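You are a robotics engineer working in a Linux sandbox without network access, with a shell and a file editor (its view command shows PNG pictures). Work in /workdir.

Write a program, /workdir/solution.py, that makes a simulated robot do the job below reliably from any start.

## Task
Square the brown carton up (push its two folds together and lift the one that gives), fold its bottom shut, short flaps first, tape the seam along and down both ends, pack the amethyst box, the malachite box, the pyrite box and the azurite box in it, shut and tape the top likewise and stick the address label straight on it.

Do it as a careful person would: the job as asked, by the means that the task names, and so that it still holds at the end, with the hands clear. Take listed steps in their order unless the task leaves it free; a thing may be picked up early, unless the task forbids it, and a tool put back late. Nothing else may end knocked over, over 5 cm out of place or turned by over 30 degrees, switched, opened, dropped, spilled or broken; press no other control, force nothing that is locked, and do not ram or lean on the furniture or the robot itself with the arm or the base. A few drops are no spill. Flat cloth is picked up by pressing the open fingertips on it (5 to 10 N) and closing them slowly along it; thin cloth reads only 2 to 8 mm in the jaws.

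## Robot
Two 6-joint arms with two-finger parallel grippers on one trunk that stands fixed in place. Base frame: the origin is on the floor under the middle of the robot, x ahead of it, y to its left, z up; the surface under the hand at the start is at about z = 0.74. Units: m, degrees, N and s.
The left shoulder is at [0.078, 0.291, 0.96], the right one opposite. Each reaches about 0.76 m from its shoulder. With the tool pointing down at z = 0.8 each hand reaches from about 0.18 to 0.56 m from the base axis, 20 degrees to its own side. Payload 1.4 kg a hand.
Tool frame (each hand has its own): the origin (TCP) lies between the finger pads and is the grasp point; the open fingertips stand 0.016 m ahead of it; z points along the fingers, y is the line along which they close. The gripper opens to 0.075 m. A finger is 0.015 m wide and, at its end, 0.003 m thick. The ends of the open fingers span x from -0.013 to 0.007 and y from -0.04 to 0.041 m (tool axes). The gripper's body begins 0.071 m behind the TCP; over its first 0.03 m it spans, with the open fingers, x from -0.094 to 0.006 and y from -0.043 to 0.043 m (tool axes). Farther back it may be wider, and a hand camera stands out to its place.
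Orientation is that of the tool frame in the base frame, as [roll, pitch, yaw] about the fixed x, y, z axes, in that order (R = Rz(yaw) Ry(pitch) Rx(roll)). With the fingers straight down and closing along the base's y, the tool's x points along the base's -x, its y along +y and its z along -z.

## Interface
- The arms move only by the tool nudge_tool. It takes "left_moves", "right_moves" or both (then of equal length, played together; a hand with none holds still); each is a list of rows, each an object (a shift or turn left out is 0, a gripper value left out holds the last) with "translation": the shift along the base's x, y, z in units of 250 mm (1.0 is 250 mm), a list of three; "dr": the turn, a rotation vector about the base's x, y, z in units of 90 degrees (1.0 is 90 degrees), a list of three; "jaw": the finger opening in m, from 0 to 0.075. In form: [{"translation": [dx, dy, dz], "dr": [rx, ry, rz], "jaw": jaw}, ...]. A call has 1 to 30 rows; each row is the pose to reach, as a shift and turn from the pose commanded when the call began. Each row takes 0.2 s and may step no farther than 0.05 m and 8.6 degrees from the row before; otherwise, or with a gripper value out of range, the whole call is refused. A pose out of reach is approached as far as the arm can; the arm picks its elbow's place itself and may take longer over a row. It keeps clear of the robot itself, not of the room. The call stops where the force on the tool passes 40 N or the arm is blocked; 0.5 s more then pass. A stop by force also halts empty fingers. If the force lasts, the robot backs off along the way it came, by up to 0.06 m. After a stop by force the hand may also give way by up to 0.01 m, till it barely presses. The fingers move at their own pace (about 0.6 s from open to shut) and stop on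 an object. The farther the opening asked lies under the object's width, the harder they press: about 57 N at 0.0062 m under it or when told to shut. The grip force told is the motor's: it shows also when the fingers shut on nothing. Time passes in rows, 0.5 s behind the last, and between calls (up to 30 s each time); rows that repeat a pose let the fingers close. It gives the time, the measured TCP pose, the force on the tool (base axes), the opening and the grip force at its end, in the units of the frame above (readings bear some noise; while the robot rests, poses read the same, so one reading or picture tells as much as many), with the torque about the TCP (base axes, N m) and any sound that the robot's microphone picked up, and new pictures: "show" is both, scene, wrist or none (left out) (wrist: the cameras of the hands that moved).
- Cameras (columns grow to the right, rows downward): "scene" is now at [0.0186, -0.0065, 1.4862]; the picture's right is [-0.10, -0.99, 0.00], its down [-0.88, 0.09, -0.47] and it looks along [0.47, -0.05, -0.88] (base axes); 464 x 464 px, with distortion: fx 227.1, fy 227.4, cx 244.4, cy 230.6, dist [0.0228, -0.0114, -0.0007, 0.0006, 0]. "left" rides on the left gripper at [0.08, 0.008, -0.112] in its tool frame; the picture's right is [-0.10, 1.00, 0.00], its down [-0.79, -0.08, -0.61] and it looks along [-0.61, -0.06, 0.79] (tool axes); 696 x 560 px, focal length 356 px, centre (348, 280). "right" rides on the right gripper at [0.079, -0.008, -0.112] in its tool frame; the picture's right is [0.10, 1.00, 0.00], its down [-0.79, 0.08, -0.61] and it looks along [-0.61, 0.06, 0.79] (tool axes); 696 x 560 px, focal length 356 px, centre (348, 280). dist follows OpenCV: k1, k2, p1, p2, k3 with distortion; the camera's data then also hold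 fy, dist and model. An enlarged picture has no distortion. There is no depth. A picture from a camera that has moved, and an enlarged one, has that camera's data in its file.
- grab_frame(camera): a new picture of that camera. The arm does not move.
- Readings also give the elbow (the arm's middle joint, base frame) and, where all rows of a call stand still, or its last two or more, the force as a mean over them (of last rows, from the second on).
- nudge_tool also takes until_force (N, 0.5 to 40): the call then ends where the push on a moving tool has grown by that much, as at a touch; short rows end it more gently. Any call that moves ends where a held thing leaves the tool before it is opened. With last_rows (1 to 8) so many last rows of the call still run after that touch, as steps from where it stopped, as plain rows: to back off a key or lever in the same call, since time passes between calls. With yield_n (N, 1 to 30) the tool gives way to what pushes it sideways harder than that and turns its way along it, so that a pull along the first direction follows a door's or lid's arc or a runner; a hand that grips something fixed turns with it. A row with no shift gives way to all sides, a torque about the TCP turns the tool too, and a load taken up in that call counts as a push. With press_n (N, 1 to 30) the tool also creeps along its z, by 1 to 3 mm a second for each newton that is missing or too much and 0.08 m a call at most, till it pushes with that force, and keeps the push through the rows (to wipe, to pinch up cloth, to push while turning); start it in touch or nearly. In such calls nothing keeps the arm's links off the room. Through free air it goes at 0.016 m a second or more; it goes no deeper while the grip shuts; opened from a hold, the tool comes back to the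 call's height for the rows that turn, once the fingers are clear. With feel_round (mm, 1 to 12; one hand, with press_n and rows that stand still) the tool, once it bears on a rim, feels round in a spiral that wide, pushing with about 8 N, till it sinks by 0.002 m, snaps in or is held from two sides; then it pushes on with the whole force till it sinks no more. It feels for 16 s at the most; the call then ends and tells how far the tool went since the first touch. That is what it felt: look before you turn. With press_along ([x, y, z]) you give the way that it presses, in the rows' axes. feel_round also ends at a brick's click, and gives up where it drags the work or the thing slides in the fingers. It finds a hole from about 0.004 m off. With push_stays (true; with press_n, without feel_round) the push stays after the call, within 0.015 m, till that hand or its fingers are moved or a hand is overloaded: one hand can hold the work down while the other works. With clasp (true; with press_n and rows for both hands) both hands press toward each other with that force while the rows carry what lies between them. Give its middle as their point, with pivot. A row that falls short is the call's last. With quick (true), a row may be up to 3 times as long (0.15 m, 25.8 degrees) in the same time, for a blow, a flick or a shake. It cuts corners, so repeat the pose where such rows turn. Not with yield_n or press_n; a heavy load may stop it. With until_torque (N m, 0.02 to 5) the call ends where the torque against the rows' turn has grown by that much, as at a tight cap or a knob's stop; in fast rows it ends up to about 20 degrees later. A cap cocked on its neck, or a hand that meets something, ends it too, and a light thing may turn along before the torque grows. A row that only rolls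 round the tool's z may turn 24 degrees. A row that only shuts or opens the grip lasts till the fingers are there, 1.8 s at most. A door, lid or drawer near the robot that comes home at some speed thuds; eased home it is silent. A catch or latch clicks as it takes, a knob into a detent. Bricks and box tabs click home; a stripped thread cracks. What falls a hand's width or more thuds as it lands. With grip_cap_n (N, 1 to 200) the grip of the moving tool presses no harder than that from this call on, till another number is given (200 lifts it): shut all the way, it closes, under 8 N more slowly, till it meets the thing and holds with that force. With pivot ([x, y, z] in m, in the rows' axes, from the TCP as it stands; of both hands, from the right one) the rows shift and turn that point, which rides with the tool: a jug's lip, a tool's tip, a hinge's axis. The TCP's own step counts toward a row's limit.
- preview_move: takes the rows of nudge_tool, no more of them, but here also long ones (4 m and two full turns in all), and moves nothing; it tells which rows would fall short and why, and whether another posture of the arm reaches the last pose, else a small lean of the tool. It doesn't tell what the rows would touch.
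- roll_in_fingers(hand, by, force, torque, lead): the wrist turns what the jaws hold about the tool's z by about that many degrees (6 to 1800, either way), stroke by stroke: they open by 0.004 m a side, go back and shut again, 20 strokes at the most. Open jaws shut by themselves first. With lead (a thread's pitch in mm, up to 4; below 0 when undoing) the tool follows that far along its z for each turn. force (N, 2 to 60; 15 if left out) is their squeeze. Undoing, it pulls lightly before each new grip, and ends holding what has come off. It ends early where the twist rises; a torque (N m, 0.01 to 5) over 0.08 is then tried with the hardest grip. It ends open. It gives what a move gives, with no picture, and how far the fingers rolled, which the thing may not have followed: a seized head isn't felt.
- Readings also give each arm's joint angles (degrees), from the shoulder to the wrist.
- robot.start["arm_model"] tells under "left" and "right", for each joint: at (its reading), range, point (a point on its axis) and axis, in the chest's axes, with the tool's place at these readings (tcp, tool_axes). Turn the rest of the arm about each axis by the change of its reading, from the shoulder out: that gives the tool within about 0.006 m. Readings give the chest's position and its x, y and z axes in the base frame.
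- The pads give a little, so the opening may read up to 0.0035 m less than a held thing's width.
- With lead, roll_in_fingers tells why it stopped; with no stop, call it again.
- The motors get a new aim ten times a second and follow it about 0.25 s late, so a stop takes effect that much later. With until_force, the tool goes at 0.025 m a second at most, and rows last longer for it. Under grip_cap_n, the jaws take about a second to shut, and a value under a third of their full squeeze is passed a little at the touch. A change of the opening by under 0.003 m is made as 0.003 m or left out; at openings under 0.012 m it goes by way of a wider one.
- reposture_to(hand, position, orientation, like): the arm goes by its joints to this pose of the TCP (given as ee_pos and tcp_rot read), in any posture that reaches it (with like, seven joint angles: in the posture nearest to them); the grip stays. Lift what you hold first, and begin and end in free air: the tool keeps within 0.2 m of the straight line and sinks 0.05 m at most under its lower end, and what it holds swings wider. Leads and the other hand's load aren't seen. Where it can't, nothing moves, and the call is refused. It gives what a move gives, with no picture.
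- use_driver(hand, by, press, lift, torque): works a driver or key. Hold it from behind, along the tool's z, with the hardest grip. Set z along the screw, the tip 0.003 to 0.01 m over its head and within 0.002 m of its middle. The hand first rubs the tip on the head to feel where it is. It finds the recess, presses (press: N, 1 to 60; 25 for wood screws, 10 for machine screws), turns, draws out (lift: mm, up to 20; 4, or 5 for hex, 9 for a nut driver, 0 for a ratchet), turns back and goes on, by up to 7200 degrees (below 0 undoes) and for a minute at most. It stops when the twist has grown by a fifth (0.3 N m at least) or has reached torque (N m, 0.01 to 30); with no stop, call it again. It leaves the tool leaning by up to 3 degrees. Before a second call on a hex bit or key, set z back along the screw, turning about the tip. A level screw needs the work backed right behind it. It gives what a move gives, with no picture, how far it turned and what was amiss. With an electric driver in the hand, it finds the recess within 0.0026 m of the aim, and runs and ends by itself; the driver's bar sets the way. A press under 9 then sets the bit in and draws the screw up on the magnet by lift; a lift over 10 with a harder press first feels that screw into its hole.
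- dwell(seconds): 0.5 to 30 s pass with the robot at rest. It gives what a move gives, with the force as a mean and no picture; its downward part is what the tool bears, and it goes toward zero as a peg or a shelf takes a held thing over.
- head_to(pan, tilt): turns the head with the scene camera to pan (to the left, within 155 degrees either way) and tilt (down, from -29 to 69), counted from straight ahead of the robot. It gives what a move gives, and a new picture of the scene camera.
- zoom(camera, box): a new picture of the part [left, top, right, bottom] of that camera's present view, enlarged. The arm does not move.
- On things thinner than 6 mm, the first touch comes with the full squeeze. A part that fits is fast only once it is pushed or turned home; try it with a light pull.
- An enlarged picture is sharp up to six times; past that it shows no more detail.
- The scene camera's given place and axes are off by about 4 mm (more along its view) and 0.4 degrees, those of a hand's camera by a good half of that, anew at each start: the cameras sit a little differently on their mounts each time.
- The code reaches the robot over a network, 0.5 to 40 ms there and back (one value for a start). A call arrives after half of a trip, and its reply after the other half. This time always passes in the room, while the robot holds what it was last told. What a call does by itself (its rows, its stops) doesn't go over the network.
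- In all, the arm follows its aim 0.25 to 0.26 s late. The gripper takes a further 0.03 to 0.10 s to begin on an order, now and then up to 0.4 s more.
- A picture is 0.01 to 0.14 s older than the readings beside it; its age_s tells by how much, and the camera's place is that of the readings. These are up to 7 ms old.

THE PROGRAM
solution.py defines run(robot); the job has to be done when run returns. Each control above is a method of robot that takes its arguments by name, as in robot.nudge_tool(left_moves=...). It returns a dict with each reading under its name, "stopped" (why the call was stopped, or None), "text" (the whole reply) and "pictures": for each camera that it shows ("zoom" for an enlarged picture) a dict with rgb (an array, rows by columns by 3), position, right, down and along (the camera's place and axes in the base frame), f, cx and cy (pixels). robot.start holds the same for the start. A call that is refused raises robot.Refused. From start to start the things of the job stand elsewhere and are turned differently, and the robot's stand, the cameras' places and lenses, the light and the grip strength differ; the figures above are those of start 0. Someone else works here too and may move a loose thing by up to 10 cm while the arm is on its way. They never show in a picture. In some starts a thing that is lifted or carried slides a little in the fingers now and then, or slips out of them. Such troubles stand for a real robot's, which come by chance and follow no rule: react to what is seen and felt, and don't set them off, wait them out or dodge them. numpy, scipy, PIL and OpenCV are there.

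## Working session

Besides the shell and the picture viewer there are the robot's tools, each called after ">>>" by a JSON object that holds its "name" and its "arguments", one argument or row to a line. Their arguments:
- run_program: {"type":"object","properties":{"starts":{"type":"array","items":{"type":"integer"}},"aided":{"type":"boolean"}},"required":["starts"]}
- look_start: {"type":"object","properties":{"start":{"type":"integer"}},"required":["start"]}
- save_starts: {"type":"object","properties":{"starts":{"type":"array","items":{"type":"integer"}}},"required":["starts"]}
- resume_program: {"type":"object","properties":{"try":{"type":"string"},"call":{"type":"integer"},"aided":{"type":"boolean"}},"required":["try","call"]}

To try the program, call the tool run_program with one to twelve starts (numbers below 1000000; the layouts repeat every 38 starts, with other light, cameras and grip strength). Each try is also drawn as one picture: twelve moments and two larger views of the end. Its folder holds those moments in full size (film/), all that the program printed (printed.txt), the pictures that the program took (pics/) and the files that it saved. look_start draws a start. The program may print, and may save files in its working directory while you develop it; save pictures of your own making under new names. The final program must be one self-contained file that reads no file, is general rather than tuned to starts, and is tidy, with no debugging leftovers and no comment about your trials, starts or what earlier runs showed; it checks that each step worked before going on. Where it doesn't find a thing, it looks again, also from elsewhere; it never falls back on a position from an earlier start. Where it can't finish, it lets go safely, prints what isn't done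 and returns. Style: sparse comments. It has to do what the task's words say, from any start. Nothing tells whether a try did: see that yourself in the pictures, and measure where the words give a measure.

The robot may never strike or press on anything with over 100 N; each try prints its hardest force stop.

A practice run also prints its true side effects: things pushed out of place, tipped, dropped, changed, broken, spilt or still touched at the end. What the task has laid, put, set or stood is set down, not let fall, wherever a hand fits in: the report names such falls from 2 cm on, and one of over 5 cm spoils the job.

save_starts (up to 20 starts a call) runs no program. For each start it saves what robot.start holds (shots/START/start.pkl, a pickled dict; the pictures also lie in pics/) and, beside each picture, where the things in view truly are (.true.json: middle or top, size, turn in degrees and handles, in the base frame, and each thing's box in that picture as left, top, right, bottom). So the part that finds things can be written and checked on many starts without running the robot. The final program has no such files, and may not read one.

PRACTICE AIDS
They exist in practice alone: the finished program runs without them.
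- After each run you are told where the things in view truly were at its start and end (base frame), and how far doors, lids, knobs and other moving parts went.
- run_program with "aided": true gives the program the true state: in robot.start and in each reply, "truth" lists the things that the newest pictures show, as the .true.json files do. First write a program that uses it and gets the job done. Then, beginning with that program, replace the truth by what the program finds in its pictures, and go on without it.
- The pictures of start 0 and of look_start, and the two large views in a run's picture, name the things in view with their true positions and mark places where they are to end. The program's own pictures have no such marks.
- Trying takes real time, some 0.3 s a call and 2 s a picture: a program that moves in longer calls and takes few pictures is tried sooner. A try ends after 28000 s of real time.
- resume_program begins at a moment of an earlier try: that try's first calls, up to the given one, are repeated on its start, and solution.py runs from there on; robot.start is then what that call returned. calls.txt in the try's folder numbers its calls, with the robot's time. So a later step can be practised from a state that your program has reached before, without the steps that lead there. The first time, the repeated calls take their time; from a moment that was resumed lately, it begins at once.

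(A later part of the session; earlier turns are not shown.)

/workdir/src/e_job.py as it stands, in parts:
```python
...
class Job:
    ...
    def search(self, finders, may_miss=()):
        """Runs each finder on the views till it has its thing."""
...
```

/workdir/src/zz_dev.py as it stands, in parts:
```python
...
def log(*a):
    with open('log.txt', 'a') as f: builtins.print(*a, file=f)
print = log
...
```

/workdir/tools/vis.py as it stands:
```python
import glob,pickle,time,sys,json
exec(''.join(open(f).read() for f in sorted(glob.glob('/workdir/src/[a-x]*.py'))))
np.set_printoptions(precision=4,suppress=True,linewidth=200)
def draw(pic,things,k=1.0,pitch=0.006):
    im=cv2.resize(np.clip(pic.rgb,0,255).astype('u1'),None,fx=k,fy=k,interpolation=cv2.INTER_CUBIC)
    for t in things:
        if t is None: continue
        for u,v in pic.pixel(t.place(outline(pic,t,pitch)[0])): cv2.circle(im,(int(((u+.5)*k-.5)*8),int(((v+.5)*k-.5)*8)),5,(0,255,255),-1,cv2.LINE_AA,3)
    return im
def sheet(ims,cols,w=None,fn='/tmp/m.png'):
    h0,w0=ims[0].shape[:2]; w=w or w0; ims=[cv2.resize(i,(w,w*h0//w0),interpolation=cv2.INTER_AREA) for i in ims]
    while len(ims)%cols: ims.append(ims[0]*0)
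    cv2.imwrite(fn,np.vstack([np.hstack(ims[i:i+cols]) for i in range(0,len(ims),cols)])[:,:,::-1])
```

```bash
cd /workdir; cat src/i_tape.py
```

```text
# -------------------------------------------------------------------- tape

GUN_WEIGHT, GUN_BALANCE = UP * 4.5, vec(0.02, -0.005, -0.003)
# How a fallen gun is held so that it tips on towards its plate; then how the hand swings off it, and how far it tips to its right.
NEXT_LIE = {'flipped': 'rising', 'roller up': 'tipping right', 'roller down': 'tipping left'}
RELEASE = {'rising': (-35, 0), 'tipping right': (-50, 0.028), 'tipping left': (50, -0.028)}
GUN_BALLS = np.array([(*(ROLL + heading(a) * 0.028), 0.028) for a in range(0, 360, 60)]
                     + [(0.105, -0.025, 0, 0.028), (0.135, -0.04, 0, 0.028), (0.14, -0.005, 0, 0.028)]
                     + [(x, -0.017, 0, 0.015) for x in (-0.14, -0.11)])


@dataclass(frozen=True, eq=False)
class GunGrip:
    """Where the right hand holds the gun, and its axes, in those of the gun; how wide that is there."""
    at: np.ndarray
    axes: np.ndarray
    width: float = 0.021

    def opening(self, play):
        return min(self.width + play, 0.075)

    def pose(self, bot, origin, G, jaw=None, push=None):
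        """Without a push the table bears the gun."""
        P, R = origin + G @ self.at, G @ self.axes
        if push is None:
            return {'right': bot.pose('right', P, R, jaw, np.zeros(3))}
        torque = np.cross(G @ (ROLLER - self.at), push) + np.cross(G @ (GUN_BALANCE - self.at), GUN_WEIGHT)
        return {'right': bot.pose('right', P, R, jaw, np.zeros(3), push + GUN_WEIGHT, torque)}

    def over(self, bot, gun, off=0.0, jaw=None, held=False):
        """So high over a gun that lies there, or holding it so high over that place."""
        return self.pose(bot, gun.at(up=off), gun.axes, jaw, np.zeros(3) if held else None)

    def leaving(self, bot, gun):
        """From a tilted gun the lower finger first swings out from under the handle."""
        if gun.lie not in RELEASE:
            return [self.over(bot, gun, 0.06)]
        swing, aside = RELEASE[gun.lie]
        axes, fallen = rot(EX, swing) @ self.axes, replace(gun, centre=gun.centre + gun.right * aside)
        return [GunGrip(level(self.at) - axes[:, 2] * back, axes).over(bot, fallen, jaw=self.opening(0.04)) for back in (0, 0.07)]

    def reach(self, bot, gun):
        return least_room(self.over(bot, gun), self.over(bot, gun, 0.05, held=True), *self.leaving(bot, gun))

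    def margin(self, job, gun):
        arm = job.bot.sweep(self.over(job.bot, gun, jaw=self.opening(0.029)), *self.leaving(job.bot, gun)[1:])
        close = [TABLE_TOP] + (gun.blocks()[1:] if self.at[0] < 0 else [])
        return min(self.reach(job.bot, gun), 10, 1000 * gap(*arm, close) + 12, 500 * gap(*arm, job.blocks(job.gun)) + 6)

    def in_hand(self, point):
        return (point - self.at) @ self.axes


def grips_for(lie, places, width, sides=(0,)):
    return [GunGrip(vec(*at), Gun(np.zeros(3), 0, lie).tilt.T @ down(0, lean, side) @ rot(UP, turn), width)
            for side in sides for at in places for turn in (0, 180) for lean in (20, 8, 32, -4, 44, -16, -28, -40)]


BY_HANDLE = {lie: grips_for(lie, [(along, -0.017, high) for along in (-0.07, -0.09)], *how) for lie, high, *how in
             (('flat', 0, 0.021, (0, 15, -15)), ('flipped', -0.008, 0.021), ('roller up', 0, 0.034), ('roller down', 0, 0.034))}
BY_ROLL = {lie: grips_for(lie, [ROLL + EY * high], 0.053, (0, 12, -12)) for lie, high in (('roller up', -0.032), ('roller down', 0.026))}
# The wrist can bring the gun to the carton only with this grip, and it takes that only on a gun that points well to the left.
WORKING = GunGrip(vec(-0.055, -0.017, 0), down(0, 12) @ rot(UP, 180))


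def take_gun(job, grip):
    bot = job.bot
    job.travel(grip.over(bot, job.gun, 0.06, grip.opening(0.039)))
    bot.settle('right')
    seen, score = fit(job.look_from('right'), job.gun, 0.022, 10, 0.012 * (job.gun.lie == 'flat'))
    print('   gun', round(score, 2), mm(seen.centre - job.gun.centre), round(seen.yaw - job.gun.yaw))
    if score < (0.4 if seen.lie == 'flat' else 0.3):
        raise Trouble('the tape gun is not where it was')
    bot.go(grip.over(bot, seen, 0.025))
    bot.settle('right')
    bot.go(grip.over(bot, seen), step=0.012)
    if abs(bot.grip('right', 0, rows=6, grip_cap_n=200) - grip.width) > 0.002 + 0.15 * grip.width:
        bot.grip('right', grip.opening(0.039))
        raise Trouble('the tape gun is not in the fingers')
    job.gun, job.gun_grip, job.gun_from = None, grip, job.gun
    bot.load['right'] = (np.column_stack([grip.in_hand(GUN_BALLS[:, :3]), GUN_BALLS[:, 3]]),)
    bot.go(grip.over(bot, seen, 0.005, held=True), grip.over(bot, seen, 0.03, held=True), step=0.015)


def carry_gun(job, origin, G):
    """Keeps it close over the table and to the right of the carton, so that it can't fall far; else it goes over all things."""
    bot, grip, radii = job.bot, job.gun_grip, GUN_BALLS[:, 3]
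    goal = grip.pose(bot, origin, G, push=np.zeros(3))
    path = joint_path('right', bot.read('right'), grip.pose(bot, origin, G)['right'], 16)[:-1]

    def detour(height, aside):
        way, least = [], np.inf
        for i, (p, R) in enumerate(path):
            axes, leeway = R @ grip.axes.T, 0.035 * min(i + 1, len(path) - i)
            middle, balls = p - bot.offset['right'] - axes @ grip.at, GUN_BALLS[:, :3] @ axes.T
            middle += UP * np.clip(height - (middle[2] + balls[:, 2] - radii).min(), -leeway, 3 * leeway)
            middle -= EY * next((d for d in np.arange(0, min(aside, leeway), 0.01)
                                 if gap(middle + balls - EY * d, radii, job.carton.blocks()) > 0.03), min(aside, leeway))
            way.append(grip.pose(bot, middle, axes, push=np.zeros(3)))
            least = min(least, gap(middle + balls, radii, job.blocks()))
        return min(least_room(*way) - 3, 1000 * min(least - 0.012, gap(*bot.sweep(*way[1:-1]), job.blocks())), 0), way
    ways = (detour(TABLE + height, aside) for height, aside in ((0.032, 0.1), (0.032, 0.04), (0.08, 0.06), (0.2, 0)))
    bot.go(*max(ways, key=lambda rated: rated[0])[1], goal, step=0.03)


def put_gun(job, there):
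    bot, grip = job.bot, job.gun_grip
    carry_gun(job, there.at(up=0.03), there.axes)
    bot.go(grip.over(bot, there, 0.002, held=True), grip.over(bot, there), step=0.008)
    bot.load['right'] = ()
    job.gun, job.gun_grip = there, None
    bot.grip('right', grip.opening(0.019 if there.lie in RELEASE else 0.039))
    bot.go(*grip.leaving(bot, there), step=0.02)


def see_gun(job):
    job.park('right')
    job.gun = job.find('tape gun', find_gun, job.gun, 0.45)


def room_round(job, gun):
    """How far a gun that lay so would keep from the other things and from the table's edge."""
    middles = gun.at(GUN_BALLS[:, :3])
    return min(gap(middles, GUN_BALLS[:, 3], job.blocks(job.gun)), gun.at(ROLL)[0] - job.table_from - 0.04, 0.58 - middles[:9, 0].max())


def drag_gun(job, shift):
    """Closed fingertips press on the roll and draw the gun along."""
    bot, blocks, force = job.bot, job.blocks() + [TABLE_TOP], unit(shift) * 7 - UP * 10
    top = job.gun.at(ROLL, 0.031)

    def at(R, P, push=None):
        return {'right': bot.pose('right', P, R, 0, force=push)}

    def merit(R):
        return min(least_room(at(R, top + UP * 0.04), at(R, top), at(R, top + shift, force), at(R, top + shift + UP * 0.04)),
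                   1000 * gap(*bot.sweep(at(R, top + UP * 0.02)), blocks), 12) - 6 * R[2, 2]
    R = max((down(*a) for a in itertools.product(range(-120, 61, 30), (-20, 0, 15, 30, 45), (0, 20, -20))), key=merit)
    job.travel(at(R, top + UP * 0.04))
    bot.settle('right')
    bot.go(at(R, top), at(R, top, UP * force[2]), at(R, top, force), at(R, top + shift, force), at(R, top + shift), step=0.008)
    bot.go(at(R, top + shift + UP * 0.04))


def handiness(job, gun):
    return max(grip.margin(job, gun) for grip in BY_HANDLE[gun.lie][:32])


def lay_anew(job, grips, lie):
    """Sets the gun down in this lie, where there is room and its handle is within reach."""
    lying = job.gun

    def merit(gun):
        fallen = Gun(gun.centre + gun.right * RELEASE[lie][1] * 2, gun.yaw) if lie in RELEASE else gun
        return (200 * min(room_round(job, gun), room_round(job, fallen), 0.04) - 10 * apart(gun.centre, lying.centre)
                - 0.01 * abs(wrap(gun.yaw - lying.yaw)) - 60 * max(0, apart(gun.at(HANDLE), (0.06, -0.3)) - 0.47))
    spots = [lying.centre] + [vec(x, y, 0) for x in (0.42, 0.47, 0.52) for y in (-0.38, -0.44, -0.5)]
    places = {gun: merit(gun) + (0 if lie in RELEASE else handiness(job, gun)) for yaw in range(0, 360, 24)
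              for gun in sorted((Gun(P, lying.yaw + yaw, lie) for P in spots), key=merit)[-3:]}
    grips = sorted(((grip.margin(job, lying), grip) for grip in grips), key=lambda rated: -rated[0])[:14]
    _, grip, there = max(((min(margin, grip.margin(job, gun)) + worth, grip, gun)
                          for gun, worth in places.items() for margin, grip in grips), key=lambda plan: plan[0])
    print('   roll', round(grip.margin(job, lying)), round(grip.margin(job, there)), mm(there.centre[:2]), round(wrap(there.yaw)), mm(grip.at), np.round(grip.axes[:, 2], 2))
    take_gun(job, grip)
    put_gun(job, there)


def right_gun(job):
    """Brings a fallen gun within reach and, a quarter turn at a time, on to its plate."""
    def merit(shift):
        moved = replace(job.gun, centre=job.gun.centre + shift)
        return min(handiness(job, moved), 1000 * room_round(job, moved))
    for _ in range(7):
        lie = job.gun.lie
        print('   lies', job.gun.lie, mm(job.gun.centre[:2]), round(job.gun.yaw), tgun(job.bot))
        if any(grip.margin(job, job.gun) > 2 for grip in BY_HANDLE[lie]):
            if lie == 'flat':
                return
            lay_anew(job, BY_HANDLE[lie], NEXT_LIE[lie])
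        elif lie in BY_ROLL:
            lay_anew(job, BY_ROLL[lie], lie)
        else:
            drag_gun(job, max((heading(a) * d for a in range(0, 360, 45) for d in (0.06, 0.12)), key=merit))
        see_gun(job)
    raise Trouble('the tape gun cannot be set right')


def move_gun(job, there):
    """Where no grip serves both places, it turns the gun as far as one can and takes it anew."""
    for _ in range(4):
        right_gun(job)
        stops = [replace(there, yaw=there.yaw + part * wrap(job.gun.yaw - there.yaw)) for part in (0, 0.3, 0.5, 0.7, 0.9)]
        grips = [(grip.margin(job, job.gun), grip) for grip in BY_HANDLE['flat']]
        for stop in stops:
            margin, grip = max(((min(margin, grip.margin(job, stop)), grip) for margin, grip in grips), key=lambda rated: rated[0])
            if margin > 2:
                break
        else:
            raise Trouble('the tape gun is out of reach')
        take_gun(job, grip)
        put_gun(job, stop)
        if stop is stops[0]:
            return
    raise Trouble('the tape gun cannot be brought round')


def gun_stand(job):
    """Where the gun lies between its uses."""
    def cost(gun):
        return (max(0, 12 - WORKING.reach(job.bot, gun)) + max(0, 12 - BY_HANDLE['flat'][0].reach(job.bot, gun)) + 0.02 * gun.yaw
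                + 200 * max(0, 0.26 - distance(job.spot, gun)) + 300 * max(0, job.table_from + 0.08 - gun.centre[0])
                + 300 * max(0, 0.07 - min(distance(gun.place(part), job.carton) for part in (ROLL, ROLLER)))
                + 10 * apart(gun.centre, job.gun_home.centre))
    return min((Gun(vec(x, y, 0), yaw) for x in np.arange(0.38, 0.57, 0.03) for y in np.arange(-0.53, -0.35, 0.03)
                for yaw in (42, 50, 60)), key=cost)


def head_down(carton, right, up):
    """The gun's middle and axes with its roller at this place in the plane of the seam."""
    G = rot(carton.ahead, 5) @ np.column_stack([-UP, carton.right, -carton.ahead])
    return carton.at(right, 0, up) - G @ ROLLER, G


def rolling(bot, carton, right, up, push=np.zeros(3), off=np.zeros(3)):
    origin, G = head_down(carton, right, up)
    return WORKING.pose(bot, origin + off, G, push=push)


def holding(bot, carton, up, jaw, force, ahead=0.0):
    """The left hand with a finger on each long flap."""
    return {'left': bot.pose('left', carton.at(-0.01, ahead, up), down(carton.yaw - 90, 40), jaw, vec(-0.003, 0, 0.015), force)}


def press_flaps(job):
    """The open fingers have to come down outside both flaps; where a strip has not taken, they try a little to one side."""
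    bot, ahead = job.bot, (-0.004, -0.01, 0.003)[job.strips_lost % 3]
    job.see_carton()
    job.travel(holding(bot, job.carton, 0.08, 0.075, np.zeros(3), ahead))
    bot.settle('left')
    bot.go(*[holding(bot, job.carton, up, jaw, -UP * force, np.interp(up, (0.012, 0.04), (0, ahead))) for up, jaw, force in
             ((0.04, 0.075, 0), (0.034, 0.062, 6), (0.024, 0.048, 11), (0.012, 0.038, 13), (0.002, 0.036, 17))], step=0.008, hold=1)
    job.see_carton(flaps=SHUT)


def find_bias(job, pic, end, seen):
    """What the roller is off its reading: a light touch on the seam tells its height, and the picture the rest."""
    bot, heights = job.bot, []
    for up in np.arange(0.05, -0.03, -0.007):
        bot.go(rolling(bot, job.carton, 0.05, up, off=end - seen))
        heights.append(bot.point('right', WORKING.in_hand(ROLLER))[2])
        if len(heights) > 3 and heights[-3] - heights[-1] < 0.004:
            bot.go(rolling(bot, job.carton, 0.055, up + 0.04, off=end - seen))
            print('   touch', mm(np.array(heights) - job.carton.hinge))
            return end - pic.point(pic.pixel(seen), end[2] - heights[-1] + job.carton.hinge + CARD + ROLLER_RADIUS)
    raise Trouble('the roller does not meet the carton')


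def stroke(job):
    """Rolls out to the right end, then up its wall, along the seam past the middle and back."""
    bot = job.bot
    wall, top = LENGTH / 2 + 0.0025 + ROLLER_RADIUS, CARD + ROLLER_RADIUS
    carry_gun(job, *head_down(job.carton, 0.2, TABLE + 0.055 - job.carton.hinge))
    press_flaps(job)
    carton, lag = job.carton, np.zeros(3)
    bot.go(rolling(bot, carton, 0.17, -0.03))
    end = bot.point('right', WORKING.in_hand(ROLLER + UP * 0.025))
    pic = job.look(end, 0.2)
    seen = find_roller(pic, end)
    if seen is None:
        raise Trouble('the roller of the tape gun is not to be seen')
    bot.go(rolling(bot, carton, 0.16, 0.055))
    bias = find_bias(job, pic, end, seen)
    print('   roller', mm(end - seen), mm(bias))

    def miss(right, up):
        return carton.at(right, 0, up) + bias - bot.point('right', WORKING.in_hand(ROLLER))

    def gun(right, up, inward=0.0, downward=0.0):
        return rolling(bot, carton, right, up, -carton.right * inward - UP * downward, bias + lag)

    def both(right, up, inward=0.0, downward=0.0):
        return {**gun(right, up, inward, downward), **holding(bot, carton, 0.002, 0.036, carton.right * inward - UP * 17)}

    def bring(right, up):
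        for _ in range(3):
            bot.go(both(right, up), step=0.015)
            if np.linalg.norm(miss(right, up)) < 0.005:
                break
            lag[:] = np.clip(lag + miss(right, up), -0.03, 0.03)
        if np.linalg.norm(miss(right, up)) > 0.018:
            raise Trouble('the tape gun is held up')
        lag[:] = carton.ahead * (lag @ carton.ahead)

    def set_on(right):
        bring(right, top + 0.014)
        bot.go(both(right, top), both(right, top, 0, 7), step=0.008, hold=1)
    set_on(0.07)
    bot.go(both(0.112, top, 0, 7), both(wall + 0.012, 0, 0, 2), step=0.006)
    bring(wall + 0.015, -0.046)
    bot.go(both(wall, -0.046), both(wall, -0.046, 6.5), step=0.008, hold=1)
    bot.go(both(wall, -0.002, 6.5), step=0.005, hold=1)
    bot.go(both(wall + 0.004, 0), both(wall, top + 0.024), step=0.01)
    set_on(0.08)
    bot.go(both(0.03, top, 1, 7.5), step=0.006)
    bot.go(holding(bot, carton, 0.004, 0.036, -UP * 8), holding(bot, carton, 0.01, 0.036, np.zeros(3)),
           holding(bot, carton, 0.04, 0.036, np.zeros(3)), step=0.015)
    job.park('left')
    # The lower the gun hangs, the sooner its strip ends.
    bot.go(gun(-0.045 - np.clip(1.2 * bias[2], -0.012, 0.015), top, 0, 7.5), step=0.006)
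    bot.go(gun(0.095, top, 0, 6.5), step=0.008)
    bot.go(gun(0.095, top), gun(0.11, top + 0.025), gun(0.18, 0.02), step=0.014)


def end_is_taped(job):
    bot, carton = job.bot, job.carton
    job.travel({'right': bot.pose('right', carton.at(0.115, 0, 0.045), down(carton.yaw + 90, 25), 0.075)})
    bot.settle('right')
    close = job.look_from('right')
    job.park()
    pic = job.see_carton()
    print('   seam', np.round(seam_tint(pic, job.carton, np.arange(-0.1, 0.096, 0.015)), 2))
    return wall_is_taped(close, job.carton) and seam_tint(pic, job.carton, np.arange(-0.01, 0.096, 0.015)).min() > 0.12


def tape_end(job):
    stand = gun_stand(job)
    if job.gun.lie != 'flat' or job.gun.differs(stand, 0.04, 20) or WORKING.reach(job.bot, job.gun) < 3:
        move_gun(job, stand)
        job.see_carton()
    straighten(job)
    job.park('left')
    take_gun(job, WORKING)
    stroke(job)
    put_gun(job, stand)
    if not end_is_taped(job):
        job.strips_lost += 1
        raise Trouble('the tape did not take')


def return_gun(job):
    def is_back(shift, turn):
        see_gun(job)
        return job.gun.lie == 'flat' and not job.gun.differs(job.gun_home, shift, turn)
    if not is_back(0.02, 10):
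        # The arm gives under the load and sets it down short of its aim.
        move_gun(job, replace(job.gun_home, centre=job.gun_home.centre + EX * 0.022))
        if not is_back(0.035, 20):
            raise Trouble('the tape gun is not back in its place')
```

```bash
cd /workdir; cat src/h_boxes.py; cat tools/pics.py; cat tools/ov.sh; cat tools/ck.py
```

```text
# ------------------------------------------------------------------- boxes

GRIP_AT = vec(-0.006, 0, 0.008)
BOX_TOP = TABLE + BOX[2]
PACKING_YAW = 30


@dataclass(frozen=True)
class Grip:
    """A way to take a box; turn is counted from fingers that close across its width."""
    hand: str
    turn: float
    lean: float
    side: float = 0.0
    depth: float = 0.006

    @property
    def span(self):
        return BOX[1] if self.turn % 180 == 0 else BOX[0]

    @property
    def jaw(self):
        return min(self.span + 0.024, 0.075)

    def pose(self, bot, box, back=0.0, jaw=None, force=None):
        R = down(box.yaw + self.turn, self.lean, self.side)
        return bot.pose(self.hand, box.place(UP * (BOX_TOP - self.depth)) - unit(R[:, 2] - UP) * back, R, jaw, GRIP_AT, force)

    def margin(self, job, box, blocks):
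        """Above 0 where the hand can reach the box so and keeps clear of the blocks."""
        goals = [{self.hand: self.pose(job.bot, box, back, self.jaw)} for back in (0, 0.055)]
        reach = least_room(*goals)
        return reach - 100 if reach < 0 else min(reach - 5, 1000 * gap(*job.bot.sweep(*goals), blocks) - 6 - job.berth)

    def merit(self, job, box, blocks):
        return min(self.margin(job, box, blocks), 8) - abs(self.lean) / 15 - abs(self.side) / 4 - (self.hand == 'right') - (self.span > 0.05)


PACKING_GRIPS = [Grip('left', turn, lean) for turn in (0, 180) for lean in (0, 8, -8)]
OTHER_GRIPS = [Grip(hand, turn, lean, side, 0.014 - abs(side) / 5000) for hand in HANDS for turn in (0, 180, 90, -90)
               for lean in (0, 15, -15, 30, -30, 42) for side in (0, 10, -10, 20, -20)]


def come_over_box(job, name, grips):
    """Brings open fingers over a box; gives the grip, and the box as that hand's camera sees it."""
    bot = job.bot
    for _ in range(4):
        box = job.boxes[name]
        grip = max(grips, key=lambda g: g.merit(job, box, job.blocks(box)))
        if grip.margin(job, box, job.blocks(box)) < -12 - job.berth:
            raise Trouble(f'the {name} box cannot be reached')
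        job.park(*(h for h in HANDS if h != grip.hand))
        job.travel({grip.hand: grip.pose(bot, box, 0.049 + grip.depth, grip.jaw)})
        bot.settle(grip.hand)
        pic = job.look_from(grip.hand)
        seen, score = fit(pic, box, 0.022, 12, 0.012)
        if score > 0.55 and shows_box(pic, name, seen):
            return grip, seen
        found = find_box([pic], name)
        if found is None or not box.differs(found, 0.01, 8):
            job.look_round()
            found = job.boxes.get(name)
        if found is None:
            raise Trouble(f'the {name} box is gone from the table')
        job.boxes[name] = replace(found, yaw=box.yaw + wrap(found.yaw - box.yaw, 180))
    raise Trouble(f'the {name} box does not stay put')


def take_box(job, name, grips):
    """Lifts a box; gives the grip."""
    bot = job.bot
    grip, seen = come_over_box(job, name, grips)
    hand = grip.hand
    for _ in range(3):
        bot.go({hand: grip.pose(bot, seen, 0.022 + grip.depth)})
        bot.settle(hand)
        closer, score = fit(job.look_from(hand), seen, 0.013, 5, 0.008)
        print('   take', name, grip, mm(seen.centre - job.boxes[name].centre), round(score, 2), mm(closer.centre - seen.centre))
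        seen = closer if score > 0.5 else seen
        bot.go({hand: grip.pose(bot, seen, 0.017 + grip.depth)}, {hand: grip.pose(bot, seen)}, step=0.01)
        bot.settle(hand)
        if bot.lag(hand)[2] < 0.008:
            break
    else:
        job.berth += 8
        raise Trouble(f'the fingers do not get round the {name} box')
    job.berth = 0
    if abs(bot.grip(hand, 0, rows=7, grip_cap_n=14) - grip.span) > 0.007:
        raise Trouble(f'the {name} box is not in the fingers')
    R = grip.pose(bot, seen)[1]
    corners = np.array([(x, y, grip.depth - z) for x in (-0.02, 0.02) for y in (-0.011, 0.011) for z in (0.019, 0.009)])
    bot.load[hand] = (np.column_stack([corners @ rot(UP, seen.yaw).T @ R + GRIP_AT, np.full(8, 0.014)]),)
    del job.boxes[name]
    job.held_box = seen, grip
    bot.go({hand: grip.pose(bot, seen, 0.055)}, step=0.012)
    return grip


def check_held(job, grip):
    if abs(job.bot.width(grip.hand) - grip.span) > 0.007:
        job.bot.load[grip.hand] = ()
        raise Trouble('a box slipped from the fingers')


def plan_move(job, name, balls):
    """A place for a box where it is out of the way and easy to take, and a grip that brings it there."""
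    box = job.boxes[name]
    near, crowded = job.blocks(box), job.blocks(box) + room_for_work(job)
    pic = job.look((0.4, 0.2, TABLE), 0.7)
    plain = cv2.blur(((np.abs(pic.light) < 0.55) & (np.abs(pic.yellow - 0.35) < 0.2)).astype(np.float32), (3, 3))
    patch = np.array([(x, y, TABLE) for x in np.linspace(-0.04, 0.04, 7) for y in np.linspace(-0.04, 0.04, 7)])

    def cost(trial):
        nearest = min(distance(trial.centre, other) for other in (job.label, job.gun, *job.boxes.values()) if other is not box)
        if trial.centre[0] < job.table_from + 0.05 or nearest < 0.055 or distance(trial.centre, job.carton) < 0.04:
            return np.inf
        seen = trial.place(patch)[pic.shows(trial.place(patch), job.blocks())]
        return (apart(trial.centre, (0.36, 0.2)) + 2 * max(0, 0.085 - nearest) + in_the_way(job, trial, balls, crowded, 0.008)
                + (1 - pic.sample(plain, seen).mean() if len(seen) > 20 else 0.2))
    places = [Box(vec(x, y, 0), yaw) for x in np.arange(0.22, 0.55, 0.025) for y in np.arange(-0.05, 0.43, 0.025) for yaw in (0, -45)]
    places = sorted(((cost(trial), trial) for trial in places), key=lambda rated: rated[0])
    plans = []
    for grip in sorted(OTHER_GRIPS, key=lambda g: -g.merit(job, box, near))[:8]:
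        fits = ((price, there) for price, trial in places if price < np.inf
                for there in (trial, replace(trial, yaw=trial.yaw + 180)) if grip.margin(job, there, near) > 0)
        price, there = next(fits, (np.inf, None))
        plans.append((price - 0.05 * grip.merit(job, box, near), there, grip))
    price, there, grip = min(plans, key=lambda plan: plan[0])
    if there is None:
        raise Trouble(f'there is no free place for the {name} box')
    return there, grip


def room_for_work(job):
    return Carton(job.spot, PACKING_YAW, 'upright').blocks()


def in_the_way(job, box, balls, blocks, spare=0.0):
    return (gap(*balls, box.blocks()) < 0.012 + spare or distance(job.spot, box) < 0.145 + spare
            or max(grip.margin(job, box, blocks) for grip in PACKING_GRIPS) < spare * 400)


def put_box(job, there, grip):
    bot, hand = job.bot, grip.hand
    job.travel({hand: grip.pose(bot, there, 0.055)}, pace=0.025)
    check_held(job, grip)
    bot.go({hand: grip.pose(bot, there, 0.012)}, {hand: grip.pose(bot, there, 0, force=-UP * 3)}, step=0.008)
    bot.load[hand] = ()
    bot.grip(hand, grip.jaw)
    bot.go({hand: grip.pose(bot, there, 0.06)}, step=0.015)


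def clear_boxes(job, balls=(np.zeros((1, 3)), 0.0)):
    """Moves the boxes that lie in the way, or where they could not be taken for packing; tells whether there were any."""
    moved = False
    for name in sorted(job.boxes, key=lambda n: apart(job.boxes[n].centre, (0.06, 0.3))):
        if in_the_way(job, job.boxes[name], balls, job.label.blocks() + room_for_work(job)):
            job.park()
            there, grip = plan_move(job, name, balls)
            put_box(job, there, take_box(job, name, [grip]))
            job.boxes[name], moved = there, True
    if moved:
        job.look_round()
    return moved


# Row, and how far to the right a box goes down and is let go: the second of a row slides up to the first.
# So all keep to the middle, where the short flaps don't reach.
SLOTS = ((-1, 0.022, 0.022), (-1, -0.046, -0.028), (1, 0.022, 0.022), (1, -0.046, -0.028))
OVER_CARTON = (-0.015, 0.012, 0.96)


def stow_pose(bot, grip, carton, row, right, outward, height):
    """The left hand with its camera outside the nearer long wall, leaning only as far as its reach asks."""
    P = carton.at(right, outward * row, height - carton.hinge)
    for side in range(0, 29, 2):
        pose = bot.pose('left', P, rot(carton.ahead, -side) @ down(carton.yaw - 90 * (1 + row), grip.lean), None, GRIP_AT)
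        if room('left', pose) > 6:
            break
    return {'left': pose}


def stow(job, grip, row, first, last):
    bot = job.bot
    rest = BOX_TOP - grip.depth + 0.008

    def path(carton, *points):
        return [stow_pose(bot, grip, carton, row, *point) for point in points]

    def rise(carton, right):
        bot.go(*path(carton, (right, 0.037, 0.81), (right, 0.035, 0.85), (right / 2, 0.022, 0.895), OVER_CARTON), step=0.015)
    for _ in range(3):
        job.travel(path(job.carton, OVER_CARTON)[0], pace=0.025)
        bot.settle('left')
        check_held(job, grip)
        seen, score = fit_rim(job.look_from('left'), job.carton)
        print('   stow', round(score, 2), mm(rot(UP, -seen.yaw) @ (seen.centre - job.carton.centre)), round(seen.yaw - job.carton.yaw))
        if score > 0.28:
            bot.go(*path(seen, (first / 2, 0.012, 0.925), (first, 0.022, 0.895), (first, 0.036, 0.855)), step=0.015)
            bot.settle('left')
            bot.go(*path(seen, (first, 0.038, 0.82), (first, 0.037, rest + 0.013)), step=0.008, hold=1)
            print('   at', mm(rot(UP, -seen.yaw) @ (bot.point('left', GRIP_AT) - seen.centre)))
            if bot.point('left', GRIP_AT)[2] - seen.centre[2] < rest + 0.026:
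                break
            rise(seen, first)
        job.park('left')
        job.see_carton()
    else:
        raise Trouble('a box does not go into the carton')
    bot.go(*path(seen, (last, 0.036, rest + 0.013), (last, 0.036, rest - 0.003)), step=0.006)
    print('   at', mm(rot(UP, -seen.yaw) @ (bot.point('left', GRIP_AT) - seen.centre)))
    check_held(job, grip)
    bot.load['left'] = ()
    bot.grip('left', BOX[1] + 0.007, rows=5)
    rise(seen, last)
    return job.look_from('left'), seen


def pack(job):
    straighten(job, PACKING_YAW)
    job.look_round()
    for _ in range(10):
        if not job.boxes:
            return
        margins = {name: max(grip.margin(job, box, job.blocks(box)) for grip in PACKING_GRIPS) for name, box in job.boxes.items()}
        name = max(margins, key=margins.get)
        if margins[name] < -3 and clear_boxes(job):
            continue
        close = stow(job, take_box(job, name, PACKING_GRIPS), *SLOTS[len(job.packed)])
        print('   in', inside(job.bot))
        if lies_inside(*close, name):
            job.packed.append(name)
        job.look_round()
    raise Trouble('a box does not stay in the carton')
# pics.py RUN t0 t1 [every] : sheet of the program's own pictures between two robot times
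import sys,glob,json,os
A=sys.argv[1:]; sys.argv=sys.argv[:1]
exec(open('/workdir/tools/vis.py').read())
def runpics(run,t0=0,t1=1e9):
    d='/workdir/runs/'+run; T={int(l.split()[0]):float(l.split()[1]) for l in open(d+'/calls.txt') if l[:1].isdigit()}
    out=[]
    for f in sorted(glob.glob(d+'/pics/*.png')):
        n=int(os.path.basename(f).split('_')[0])
        if t0<=T.get(n,0)<=t1: out.append((n,T.get(n,0),f))
    return out
def load(f):
    j=json.load(open(f[:-4]+'.json')); j['rgb']=cv2.imread(f)[:,:,::-1]; return j
if A:
    ps=runpics(A[0],float(A[1]),float(A[2]))[::int(A[3]) if len(A)>3 else 1]
    ims=[]
    for n,t,f in ps[:int(os.environ.get('N',20))]:
        im=cv2.resize(cv2.imread(f)[:,:,::-1],(400,400),interpolation=cv2.INTER_AREA).copy(); cv2.putText(im,f'{n} {t:.0f}s',(4,24),0,0.8,(255,255,0),2); ims.append(im)
    print(len(ps)); sheet(ims,int(os.environ.get('C',5)),int(os.environ.get('W',250)))
#!/bin/bash
# ov.sh RUN : troubles per start
for d in /workdir/runs/$1_start*; do echo "#### ${d##*/}"; grep -E "^==|TROUBLE|FAILED|^end|!!|Traceback|Error|^[a-z]" $d/log.txt | awk '/^==/{h=$2" "$3" "$4;next}{if(h!=""){print "  ["h"]";h=""} print}' | cut -c1-170; done
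#!/usr/bin/env python3
# ck.py RUN : call numbers at which the steps begin
import sys,re
d='/workdir/runs/'+sys.argv[1]; calls=[(int(l.split()[0]),float(l.split()[1])) for l in open(d+'/calls.txt') if l[:1].isdigit()]
out=[]
for l in open(d+'/log.txt'):
    m=re.match(r'== (\d+) (\w+) t=([\d.]+)',l)
    if m and float(m[3])>0: t=float(m[3]); out.append(f"{m[1]} {m[2]}:{max((c for c in calls if abs(c[1]-t)<=min(abs(k[1]-t) for k in calls)+1e-6),key=lambda c:c[0])[0]}")
print(' | '.join(out),'| last',calls[-1])
```

```bash
cd /workdir; cat src/zz_dev.py; sed -n 1,60p runs/111_start102/log.txt | cut -c1-200
```

```text
import pickle, glob, builtins, traceback, os
np.set_printoptions(precision=3, suppress=True, linewidth=200)
def log(*a):
    with open('log.txt', 'a') as f: builtins.print(*a, file=f)
print = log
KNOWN = {}
def truth(b):
    d = {t['name'].replace('brown carton', 'C'): t for t in b.now.get('truth') or []}; KNOWN.update(d); return d
def tcarton(d):
    for a, c in (('C', 'C back wall'), ('C left wall', 'C right wall'), ('C left top flap', 'C right top flap'), ('C left bottom flap', 'C right bottom flap'), ('C front top flap', 'C back top flap'), ('C front bottom flap', 'C back bottom flap')):
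        if a in d and c in d: k = 'pivot' if 'flap' in a else 'centre'; return (vec(*d[a][k]) + vec(*d[c][k])) / 2
def tstate(b):
    d = truth(b); m = tcarton(d); s = '' if m is None else 'C' + mm(m)
    if 'C' in d: s += f" y{d['C']['yaw']:.0f} t{d['C']['tilt']}"
    g = lambda n: f"{d[n]['now']:.0f}" if n in d else '?'
    s += ' W' + g('C left wall')
    for e in ('bottom', 'top'): s += f' {e[0].upper()}' + '/'.join(g(f'C {w} {e} flap') for w in ('left', 'right', 'front', 'back'))
    return s
def inside(b):
    d = truth(b)
    if 'C inside' not in KNOWN: return '?'
    c = KNOWN['C inside']; P = vec(*c.get('centre', c.get('top'))); yaw = wrap(c['yaw'] - 90, 180)
    return ' '.join(f"{n[:3]}{mm((rot(UP, -yaw) @ (vec(*d[n + ' box']['centre']) - level(P))) * vec(1, -1, 1))}y{wrap(d[n + ' box']['yaw'] - yaw, 180):.0f}" for n in BOXES if n + ' box' in d and apart(d[n + ' box']['centre'], P) < 0.12)
def mm(v): return '[' + ' '.join(f'{x*1000:.0f}' for x in v) + ']'
def caller():
    return '<'.join(f.name for f in traceback.extract_stack()[::-1] if f.name[0] not in '<_' and f.name not in ('caller', 'go', 'play', 'run', 'look', 'attempt', 'carry_out'))[:48]
def tgun(b):
    t = truth(b).get('red tape gun')
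    return '' if t is None else f"G{mm(t['centre'])}y{t['yaw']:.0f}t{t['tilt']}"
def rollpos(b):
    if JOB.gun_grip is not WORKING: return ''
    c = JOB.carton; d = b.point('right', WORKING.in_hand(ROLLER)) - c.at(); return 'R' + mm((d @ c.right, d @ c.ahead, d[2]))
_play = Bot.play
def _p(self, paths, slack=1.0, **o):
    for h, path in paths.items():
        w = min(path, key=lambda p: room(h, p))
        if room(h, w) < 1.5: log('   !! reach', caller(), h, round(room(h, w)), np.round(joints(h, w[0], w[1])[0]))
    free = JOB.gun_grip is WORKING and 'right' in paths and self.load['right'] and 'carry_gun' in caller() and len(paths['right']) > 8
    if free and DROP[1] < DROPS and RNG.uniform() < CHANCE:
        k = int(len(paths['right']) * RNG.uniform(0.15, 0.95)); DROP[1] += 1; d, DROP[1] = DROP[1], 99
        _play(self, {h: p[:k] for h, p in paths.items()}, slack, **o)
        log('  FORCED DROP', caller(), rollpos(self)); self.load['right'] = ()
        p, R = self.aim['right']; _play(self, {'right': [(p, R, 0.06)] * 4 + [(p - R[:, 2] * 0.015 * i + UP * 0.005 * i, R, 0.06) for i in (1, 2, 3, 4)] + [(p - R[:, 2] * 0.06 + UP * 0.02, R, 0.0)] * 3}, 5); DROP[1] = d
        JOB.look((0.42, -0.2, 0.8), 0.7); log('     fell', tgun(self), tstate(self))
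        raise Trouble('forced drop')
    try: _play(self, paths, slack, **o)
    finally:
        with open('moves.txt', 'a') as f: builtins.print(f"{self.now['t']:.0f}", caller()[:30], *[f"{h[0]}{mm(self.point(h))} e{mm(self.read(h)[0]-self.aim[h][0])} w{self.width(h)*1000:.0f}" for h in paths], rollpos(self), tgun(self) if 'gun' in caller() else '', tstate(self), self.now.pop('sound', ''), file=f)
Bot.play = _p
_Pic = Picture.__init__
def _pi(self, data, shade=None): _Pic(self, data, shade); self.data = data
Picture.__init__ = _pi
SHOTS = []
def _keep(job, pic, kind):
    os.makedirs('looks', exist_ok=True); b = job.bot
    n = f"looks/{b.now['t']:07.1f}_{len(SHOTS):03d}.pkl"; SHOTS.append(n)
    pickle.dump(dict(data=pic.data, shade=pic.shade, who=caller(), kind=kind, now={k: v for k, v in b.now.items() if k not in ('pictures', 'text')},
                     offset={h: v.copy() for h, v in b.offset.items()}, things=freeze(dict(carton=job.carton, gun=job.gun, label=job.label, **job.boxes))), open(n, 'wb'))
    return pic
def freeze(o):
    if isinstance(o, Thing): return ('THING', type(o).__name__, dict(o.__dict__))
    if isinstance(o, Picture): return ('PIC', o.data)
    if isinstance(o, dict): return {k: freeze(v) for k, v in o.items()}
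    return o
def thaw(o):
    if isinstance(o, tuple) and len(o) and isinstance(o[0], str) and o[0] == 'THING': return globals()[o[1]](**{k: v for k, v in o[2].items() if k != 'front'})
    if isinstance(o, tuple) and len(o) and isinstance(o[0], str) and o[0] == 'PIC': return Picture(o[1])
    if isinstance(o, dict): return {k: thaw(v) for k, v in o.items()}
    return o
_look, _lookf, _see = Job.look, Job.look_from, Job.see_carton
Job.look = lambda self, *a: _keep(self, _look(self, *a), 'scene')
Job.look_from = lambda self, h: _keep(self, _lookf(self, h), h)
_fc = fit_carton
def fit_carton(pic, guess, wide):
    r, sc = _fc(pic, guess, wide); b = JOB.bot; m = tcarton(truth(b))
    e = '' if r is None or m is None else mm((r.centre + KNOWN.get('cam', 0) - m)[:2])
    log(f"  {b.now['t']:.0f} see {caller()[11:].replace('see_carton<', '')[:26]}", r and f'{r.stance[:2]}{mm(r.centre[:2])} y{r.yaw:.0f} s{r.skew:.0f}', f'sc{sc:.2f} err{e}', tstate(b))
    return r, sc
def _key(b): return (round(b.now['t'], 1), *b.now['left_ee_pos'], *b.now['right_ee_pos'])
def run(robot):
    global JOB
    global RNG
    job = JOB = Job(robot); b = job.bot; first = 0; RNG = np.random.default_rng(int(abs(b.now['left_ee_pos'][0]) * 1e4) + SEED)
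    if FORCE:
        ck = pickle.load(open('/workdir/runs/' + FORCE, 'rb')); job.__dict__.update(thaw(ck['job'])); b.offset = ck['bot']['offset']; KNOWN.update(ck['known']); first = ck['i']
        recover(job)
    elif b.now['t'] > 1:
        for fn in sorted(glob.glob('/workdir/runs/*/ck_*.pkl'))[::-1]:
            ck = pickle.load(open(fn, 'rb'))
            if abs(ck['key'][0] - b.now['t']) < 0.35 and np.allclose(ck['key'][1:], _key(b)[1:], atol=0.0012):
                job.__dict__.update(thaw(ck['job'])); b.__dict__.update(ck['bot']); KNOWN.update(ck['known']); first = ck['i']; log('resumed', fn); break
        else: log('NO CHECKPOINT'); return
    for i, (what, step) in enumerate(STEPS):
        if i < first: continue
        pickle.dump(dict(key=_key(b), i=i, known=KNOWN, job=freeze({k: v for k, v in job.__dict__.items() if k not in ('robot', 'bot', 'held_box')}),
                         bot={k: v for k, v in b.__dict__.items() if k not in ('robot', 'now')}), open(f'ck_{i:02d}.pkl', 'wb'))
        if i >= LAST: break
        log(f"== {i} {step.__name__} t={b.now['t']}")
        try:
            if not carry_out(job, '  TROUBLE', step): let_go_safely(job); raise Trouble('gave up')
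        except Exception as e:
            log('FAILED', repr(e) if isinstance(e, Trouble) else traceback.format_exc()[-900:]); log(tstate(b)); job.look((0.42, -0.1, 0.8), 0.8); return
        if i == 0 and b.now.get('truth'):
            d = truth(b); es = [vec(*d[n + ' box']['centre']) - k.centre for n, k in job.boxes.items() if n + ' box' in d]
            KNOWN['cam'] = level(np.mean(es, axis=0)) if es else np.zeros(3)
            if CHEAT:
                for h in HANDS: b.offset[h] = KNOWN['cam'].copy()
            log('  cam', mm(KNOWN['cam'][:2]), 'flat', mm(job.carton.centre[:2]), round(job.carton.yaw), job.carton.turned, 'spot', mm(job.spot[:2]), 'edge', round(job.table_from, 2), 'gun', mm(job.gun.centre[:2]), round(job.gun.yaw))
        if step is calibrate: log('  offsets', *[mm(b.offset[h]) for h in HANDS])
    log('end', b.now['t'], tstate(b))
DROP = [None, 0]; DROPS = 0; CHANCE = 0.6; SEED = 0; LAST = 99; CHEAT = False; FORCE = None
== 0 survey t=0.0
  cam [-3 -3] flat [434 -120] -27 False spot [370 -70] edge 0.25 gun [442 -462] 18
== 1 calibrate t=6.0
  offsets [-0 6 0] [-4 -0 0]
== 2 square_up t=15.5
   take pyrite Grip(hand='left', turn=0, lean=0, side=0, depth=0.014) [-5 -0 -3] 0.82 [2 0 -1]
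   folds [390 -170] -12 26 found [392 -164] -8 33
  130 see square_up ly[403 -82] y-10 s-3 sc0.57 err  y-100 t0 W? B?/-0/?/? T?/?/?/?
== 3 stand_up t=130.5
  137 see hover<raise_up<stand_up ly[403 -82] y-10 s-3 sc0.56 err[0 -2] C[400 -84 814] y-100 t0 W92 B0/-0/1/0 T0/?/?/0
  170 see recognise<raise_up<stand_u bo[366 -97] y0 s-8 sc0.55 err[-1 -2] C[364 -99 859] y-90 t90 W84 B0/-0/1/1 T-0/?/?/1
  176 see hover<take_by_ends<slide<s bo[368 -97] y0 s-8 sc0.53 err[1 -1] C[364 -99 859] y-90 t90 W84 B0/-0/1/1 T-0/0/?/?
  184 see slide<straighten<stand_up bo[373 -72] y-1 s5 sc0.54 err[2 -1] C[368 -74 859] y-91 t90 W95 B0/-0/1/1 T-0/0/?/?
== 4 fold_short_flaps t=183.5
  186 see hover<fold_short_flaps bo[373 -72] y-2 s5 sc0.54 err[2 -1] C[368 -74 859] y-91 t90 W95 B0/-0/1/1 T-0/0/?/?
  222 see fold_short_flaps bo[372 -67] y1 s-3 sc0.49 err  y-90 t90 W? B?/106/?/? T?/0/?/?
   rim 3 0.19
   rim 1 0.2
== 5 fold_long_flaps t=222.5
  229 see hover<take_by_ends<slide<s bo[373 -67] y0 s-3 sc0.48 err[2 -1] C[368 -70 859] y-90 t90 W87 B105/106/-0/-0 T-0/0/?/?
  237 see slide<straighten<fold_long bo[371 -68] y6 s-3 sc0.51 err[0 -1] C[368 -70 859] y-85 t90 W88 B97/98/-0/-0 T-0/0/?/?
   pinch 5.0 [(1.0, 10, 1), (-1.0, 25, 1)]
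  242 see hover<fold_long_flaps bo[371 -68] y6 s-3 sc0.49 err[1 -1] C[368 -70 859] y-85 t90 W88 B97/98/-0/-0 T-0/0/?/?
  282 see fold_long_flaps bo[366 -79] y6 s-3 sc0.46 err  y-84 t90 W? B?/98/?/? T?/0/?/?
   rim 0 0.04
   rim 2 0.11
== 6 tape_end t=282.4
   lies flat [442 -462] 18 G[440 -465 769]y16t0
   gun 0.72 [2 18 -16] -1
  302 see tape_end bo[366 -75] y7 s-3 sc0.44 err  y-84 t90 W? B?/98/?/? T?/0/?/?
  307 see hover<take_by_ends<slide<s bo[366 -79] y7 s-3 sc0.47 err[-0 -4] C[364 -78 859] y-84 t90 W90 B97/98/40/47 T-0/0/?/?
  314 see slide<straighten<tape_end bo[369 -69] y-1 s0 sc0.57 err[-1 -1] C[367 -72 859] y-90 t90 W90 B97/98/40/47 T-0/0/?/?
   gun 0.77 [-9 7 -6] -1
  337 see press_flaps<stroke<tape_en bo[369 -69] y-0 s0 sc0.56 err[-1 -1] C[367 -72 859] y-90 t90 W? B97/98/40/47 T?/0/-0/?
  348 see press_flaps<stroke<tape_en bo[374 -69] y-0 s0 sc0.57 err[2 -1] C[370 -72 859] y-90 t90 W90 B98/98/91/88 T?/?/-1/?
   touch [46 44 38 31 24 17 10 1 -6 -9 -9]
   roller [-21 6 0] [-7 -3 -25]
  426 see end_is_taped<tape_end bo[371 -70] y-1 s0 sc0.58 err  y-90 t90 W? B?/98/?/? T?/0/?/?
   seam [ 0.   -0.    0.35  0.39  0.43  0.48  0.51  0.53  0.56  0.58  0.6   0.6   0.61  0.65]
   wall -0.004 0.01 ..###################################........
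== 7 turn_round t=425.6
  432 see hover<turn_round bo[371 -69] y-1 s0 sc0.58 err[-0 -1] C[368 -72 859] y-90 t90 W90 B99/98/91/89 T?/?/0/1
  449 see recognise<turn_round bo[361 -84] y-1 s0 sc0.47 err  y89 t90 W90 B98/?/?/? T-0/?/?/?
  449 see recognise<turn_round bo[361 -84] y-1 s0 sc0.50 err  y89 t90 W90 B98/?/?/? T-0/?/?/?
  449 see recognise<turn_round bo[393 -49] y90 s0 sc0.29 err  y89 t90 W90 B98/?/?/? T-0/?/?/?
  449 see recognise<turn_round bo[360 -84] y0 s0 sc0.40 err  y89 t90 W90 B98/?/?/? T-0/?/?/?
  449 see taped_yaw<turn_round bo[360 -83] y0 s0 sc0.46 err  y89 t90 W90 B98/?/?/? T-0/?/?/?
   ends [ 0.63 -0.   -0.    0.  ] [0.37 0.33 0.31 0.33]
== 8 tape_end t=449.3
   gun 0.77 [-3 6 -5] 1
  478 see press_flaps<stroke<tape_en bo[361 -84] y-1 s0 sc0.47 err[1 -1] C[356 -86 859] y89 t90 W90 B98/98/91/89 T-0/?/?/1
  488 see press_flaps<stroke<tape_en bo[364 -83] y0 s0 sc0.49 err[-1 0] C[362 -86 859] y89 t90 W90 B98/98/91/89 T?/0/?/?
   touch [45 45 37 29 22 16 10 2 -4 -11 -13 -13]
   roller [-21 10 0] [-5 -1 -28]
  566 see end_is_taped<tape_end bo[362 -84] y-1 s0 sc0.46 err  y89 t90 W90 B97/?/?/? T-0/?/?/?
   seam [0.33 0.33 0.37 0.42 0.46 0.5  0.52 0.54 0.57 0.59 0.61 0.62 0.64 0.67]
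   wall -0.008 0.01 ..###################################........
== 9 turn_upright t=565.5
  570 see hover<take_by_ends<lay_dow bo[362 -84] y-1 s0 sc0.44 err[1 -1] C[358 -86 859] y89 t90 W90 B97/98/91/89 T-0/0/?/?
  588 see recognise<lay_down<turn_up ly[367 -67] y-2 s0 sc0.31 err[43 -1] C[321 -69 814] y88 t0 W90 B96/?/91/89 T-0/0/?/0
```

```bash
cd /workdir; python3 - <<'E'
import glob,re,numpy as np
rows=[]
for f in sorted(glob.glob('runs/*_start*/log.txt')):
    n=int(f.split('/')[1].split('_')[0])
    if n<85: continue
    step=None; got=set()
    for l in open(f):
        m=re.match(r'== (\d+)',l)
        if m: step=int(m[1])
        if step in (6,13) and step not in got and 'see' in l:
            m=re.search((' B' if step==6 else ' T')+r'([-\d?]+)/([-\d?]+)/([-\d?]+)/([-\d?]+)',l)
            if m and '?' not in m[3]+m[4] and int(m[3])<80:
                got.add(step); rows.append((f.split('/')[1],step,int(m[3]),int(m[4])))
a=np.array([r[2:] for r in rows]); print(len(a))
for s in (6,13):
    b=np.array([r[2:] for r in rows if r[1]==s]); print(s,np.percentile(b.min(axis=1),[0,5,10,25,50,75,100]),np.percentile(b.max(axis=1),[0,5,10,25,50,75,100]))
print([r for r in rows if min(r[2:])<39])
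E
grep -h "did not take" runs/1[01]*_start*/log.txt runs/9*_start*/log.txt runs/110*/printed.txt | wc -l; grep -l "did not take" runs/1[01]*_start*/log.txt runs/9*_start*/log.txt runs/110*/printed.txt
```

```text
91
6 [37.  38.6 39.2 41.  43.  44.  47. ] [41. 43. 44. 44. 46. 47. 51.]
13 [34.   34.85 36.7  38.   40.5  42.75 46.  ] [40.   41.85 43.   44.   46.   47.   48.  ]
[('092_start2', 6, 44, 38), ('092_start2', 13, 43, 38), ('092_start25', 13, 37, 41), ('093_start2', 6, 44, 38), ('093_start2', 13, 43, 38), ('096_start13', 13, 36, 40), ('108_start16', 13, 34, 45), ('108_start32', 13, 37, 42), ('108_start36', 6, 37, 46), ('108_start37', 13, 38, 48), ('109_start44', 13, 35, 45), ('109_start47', 13, 34, 46), ('109_start53', 13, 38, 46), ('109_start68', 13, 38, 46)]
7
runs/109_start44/log.txt
runs/110_start102/printed.txtgrep: runs/9*_start*/log.txt: No such file or directory
grep: runs/9*_start*/log.txt: No such file or directory
```

```bash
cd /workdir; N=20 python3 tools/pics.py 110_start102 950 1256 2; cat runs/110_start102/printed.txt | head -30
```

```text
29
stand it bottom up: the flap is not in the fingers
tape one end (bottom): the tape did not take
tape one end (bottom): the tape did not take
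turn it upright: the carton did not tip over
turn it upright: the carton did not tip over
turn it upright: the carton did not tip over
turn it upright: the carton did not tip over
turn it upright: the carton did not tip over
turn it upright: the carton did not tip over
turn it upright: the carton did not tip over
turn it upright: the carton did not tip over
Not done: turn it upright; pack the boxes; fold the short flaps (top); fold the long flaps (top); tape one end (top); turn the carton round (top); tape the other end (top); stick the label on; put the tape gun back
```

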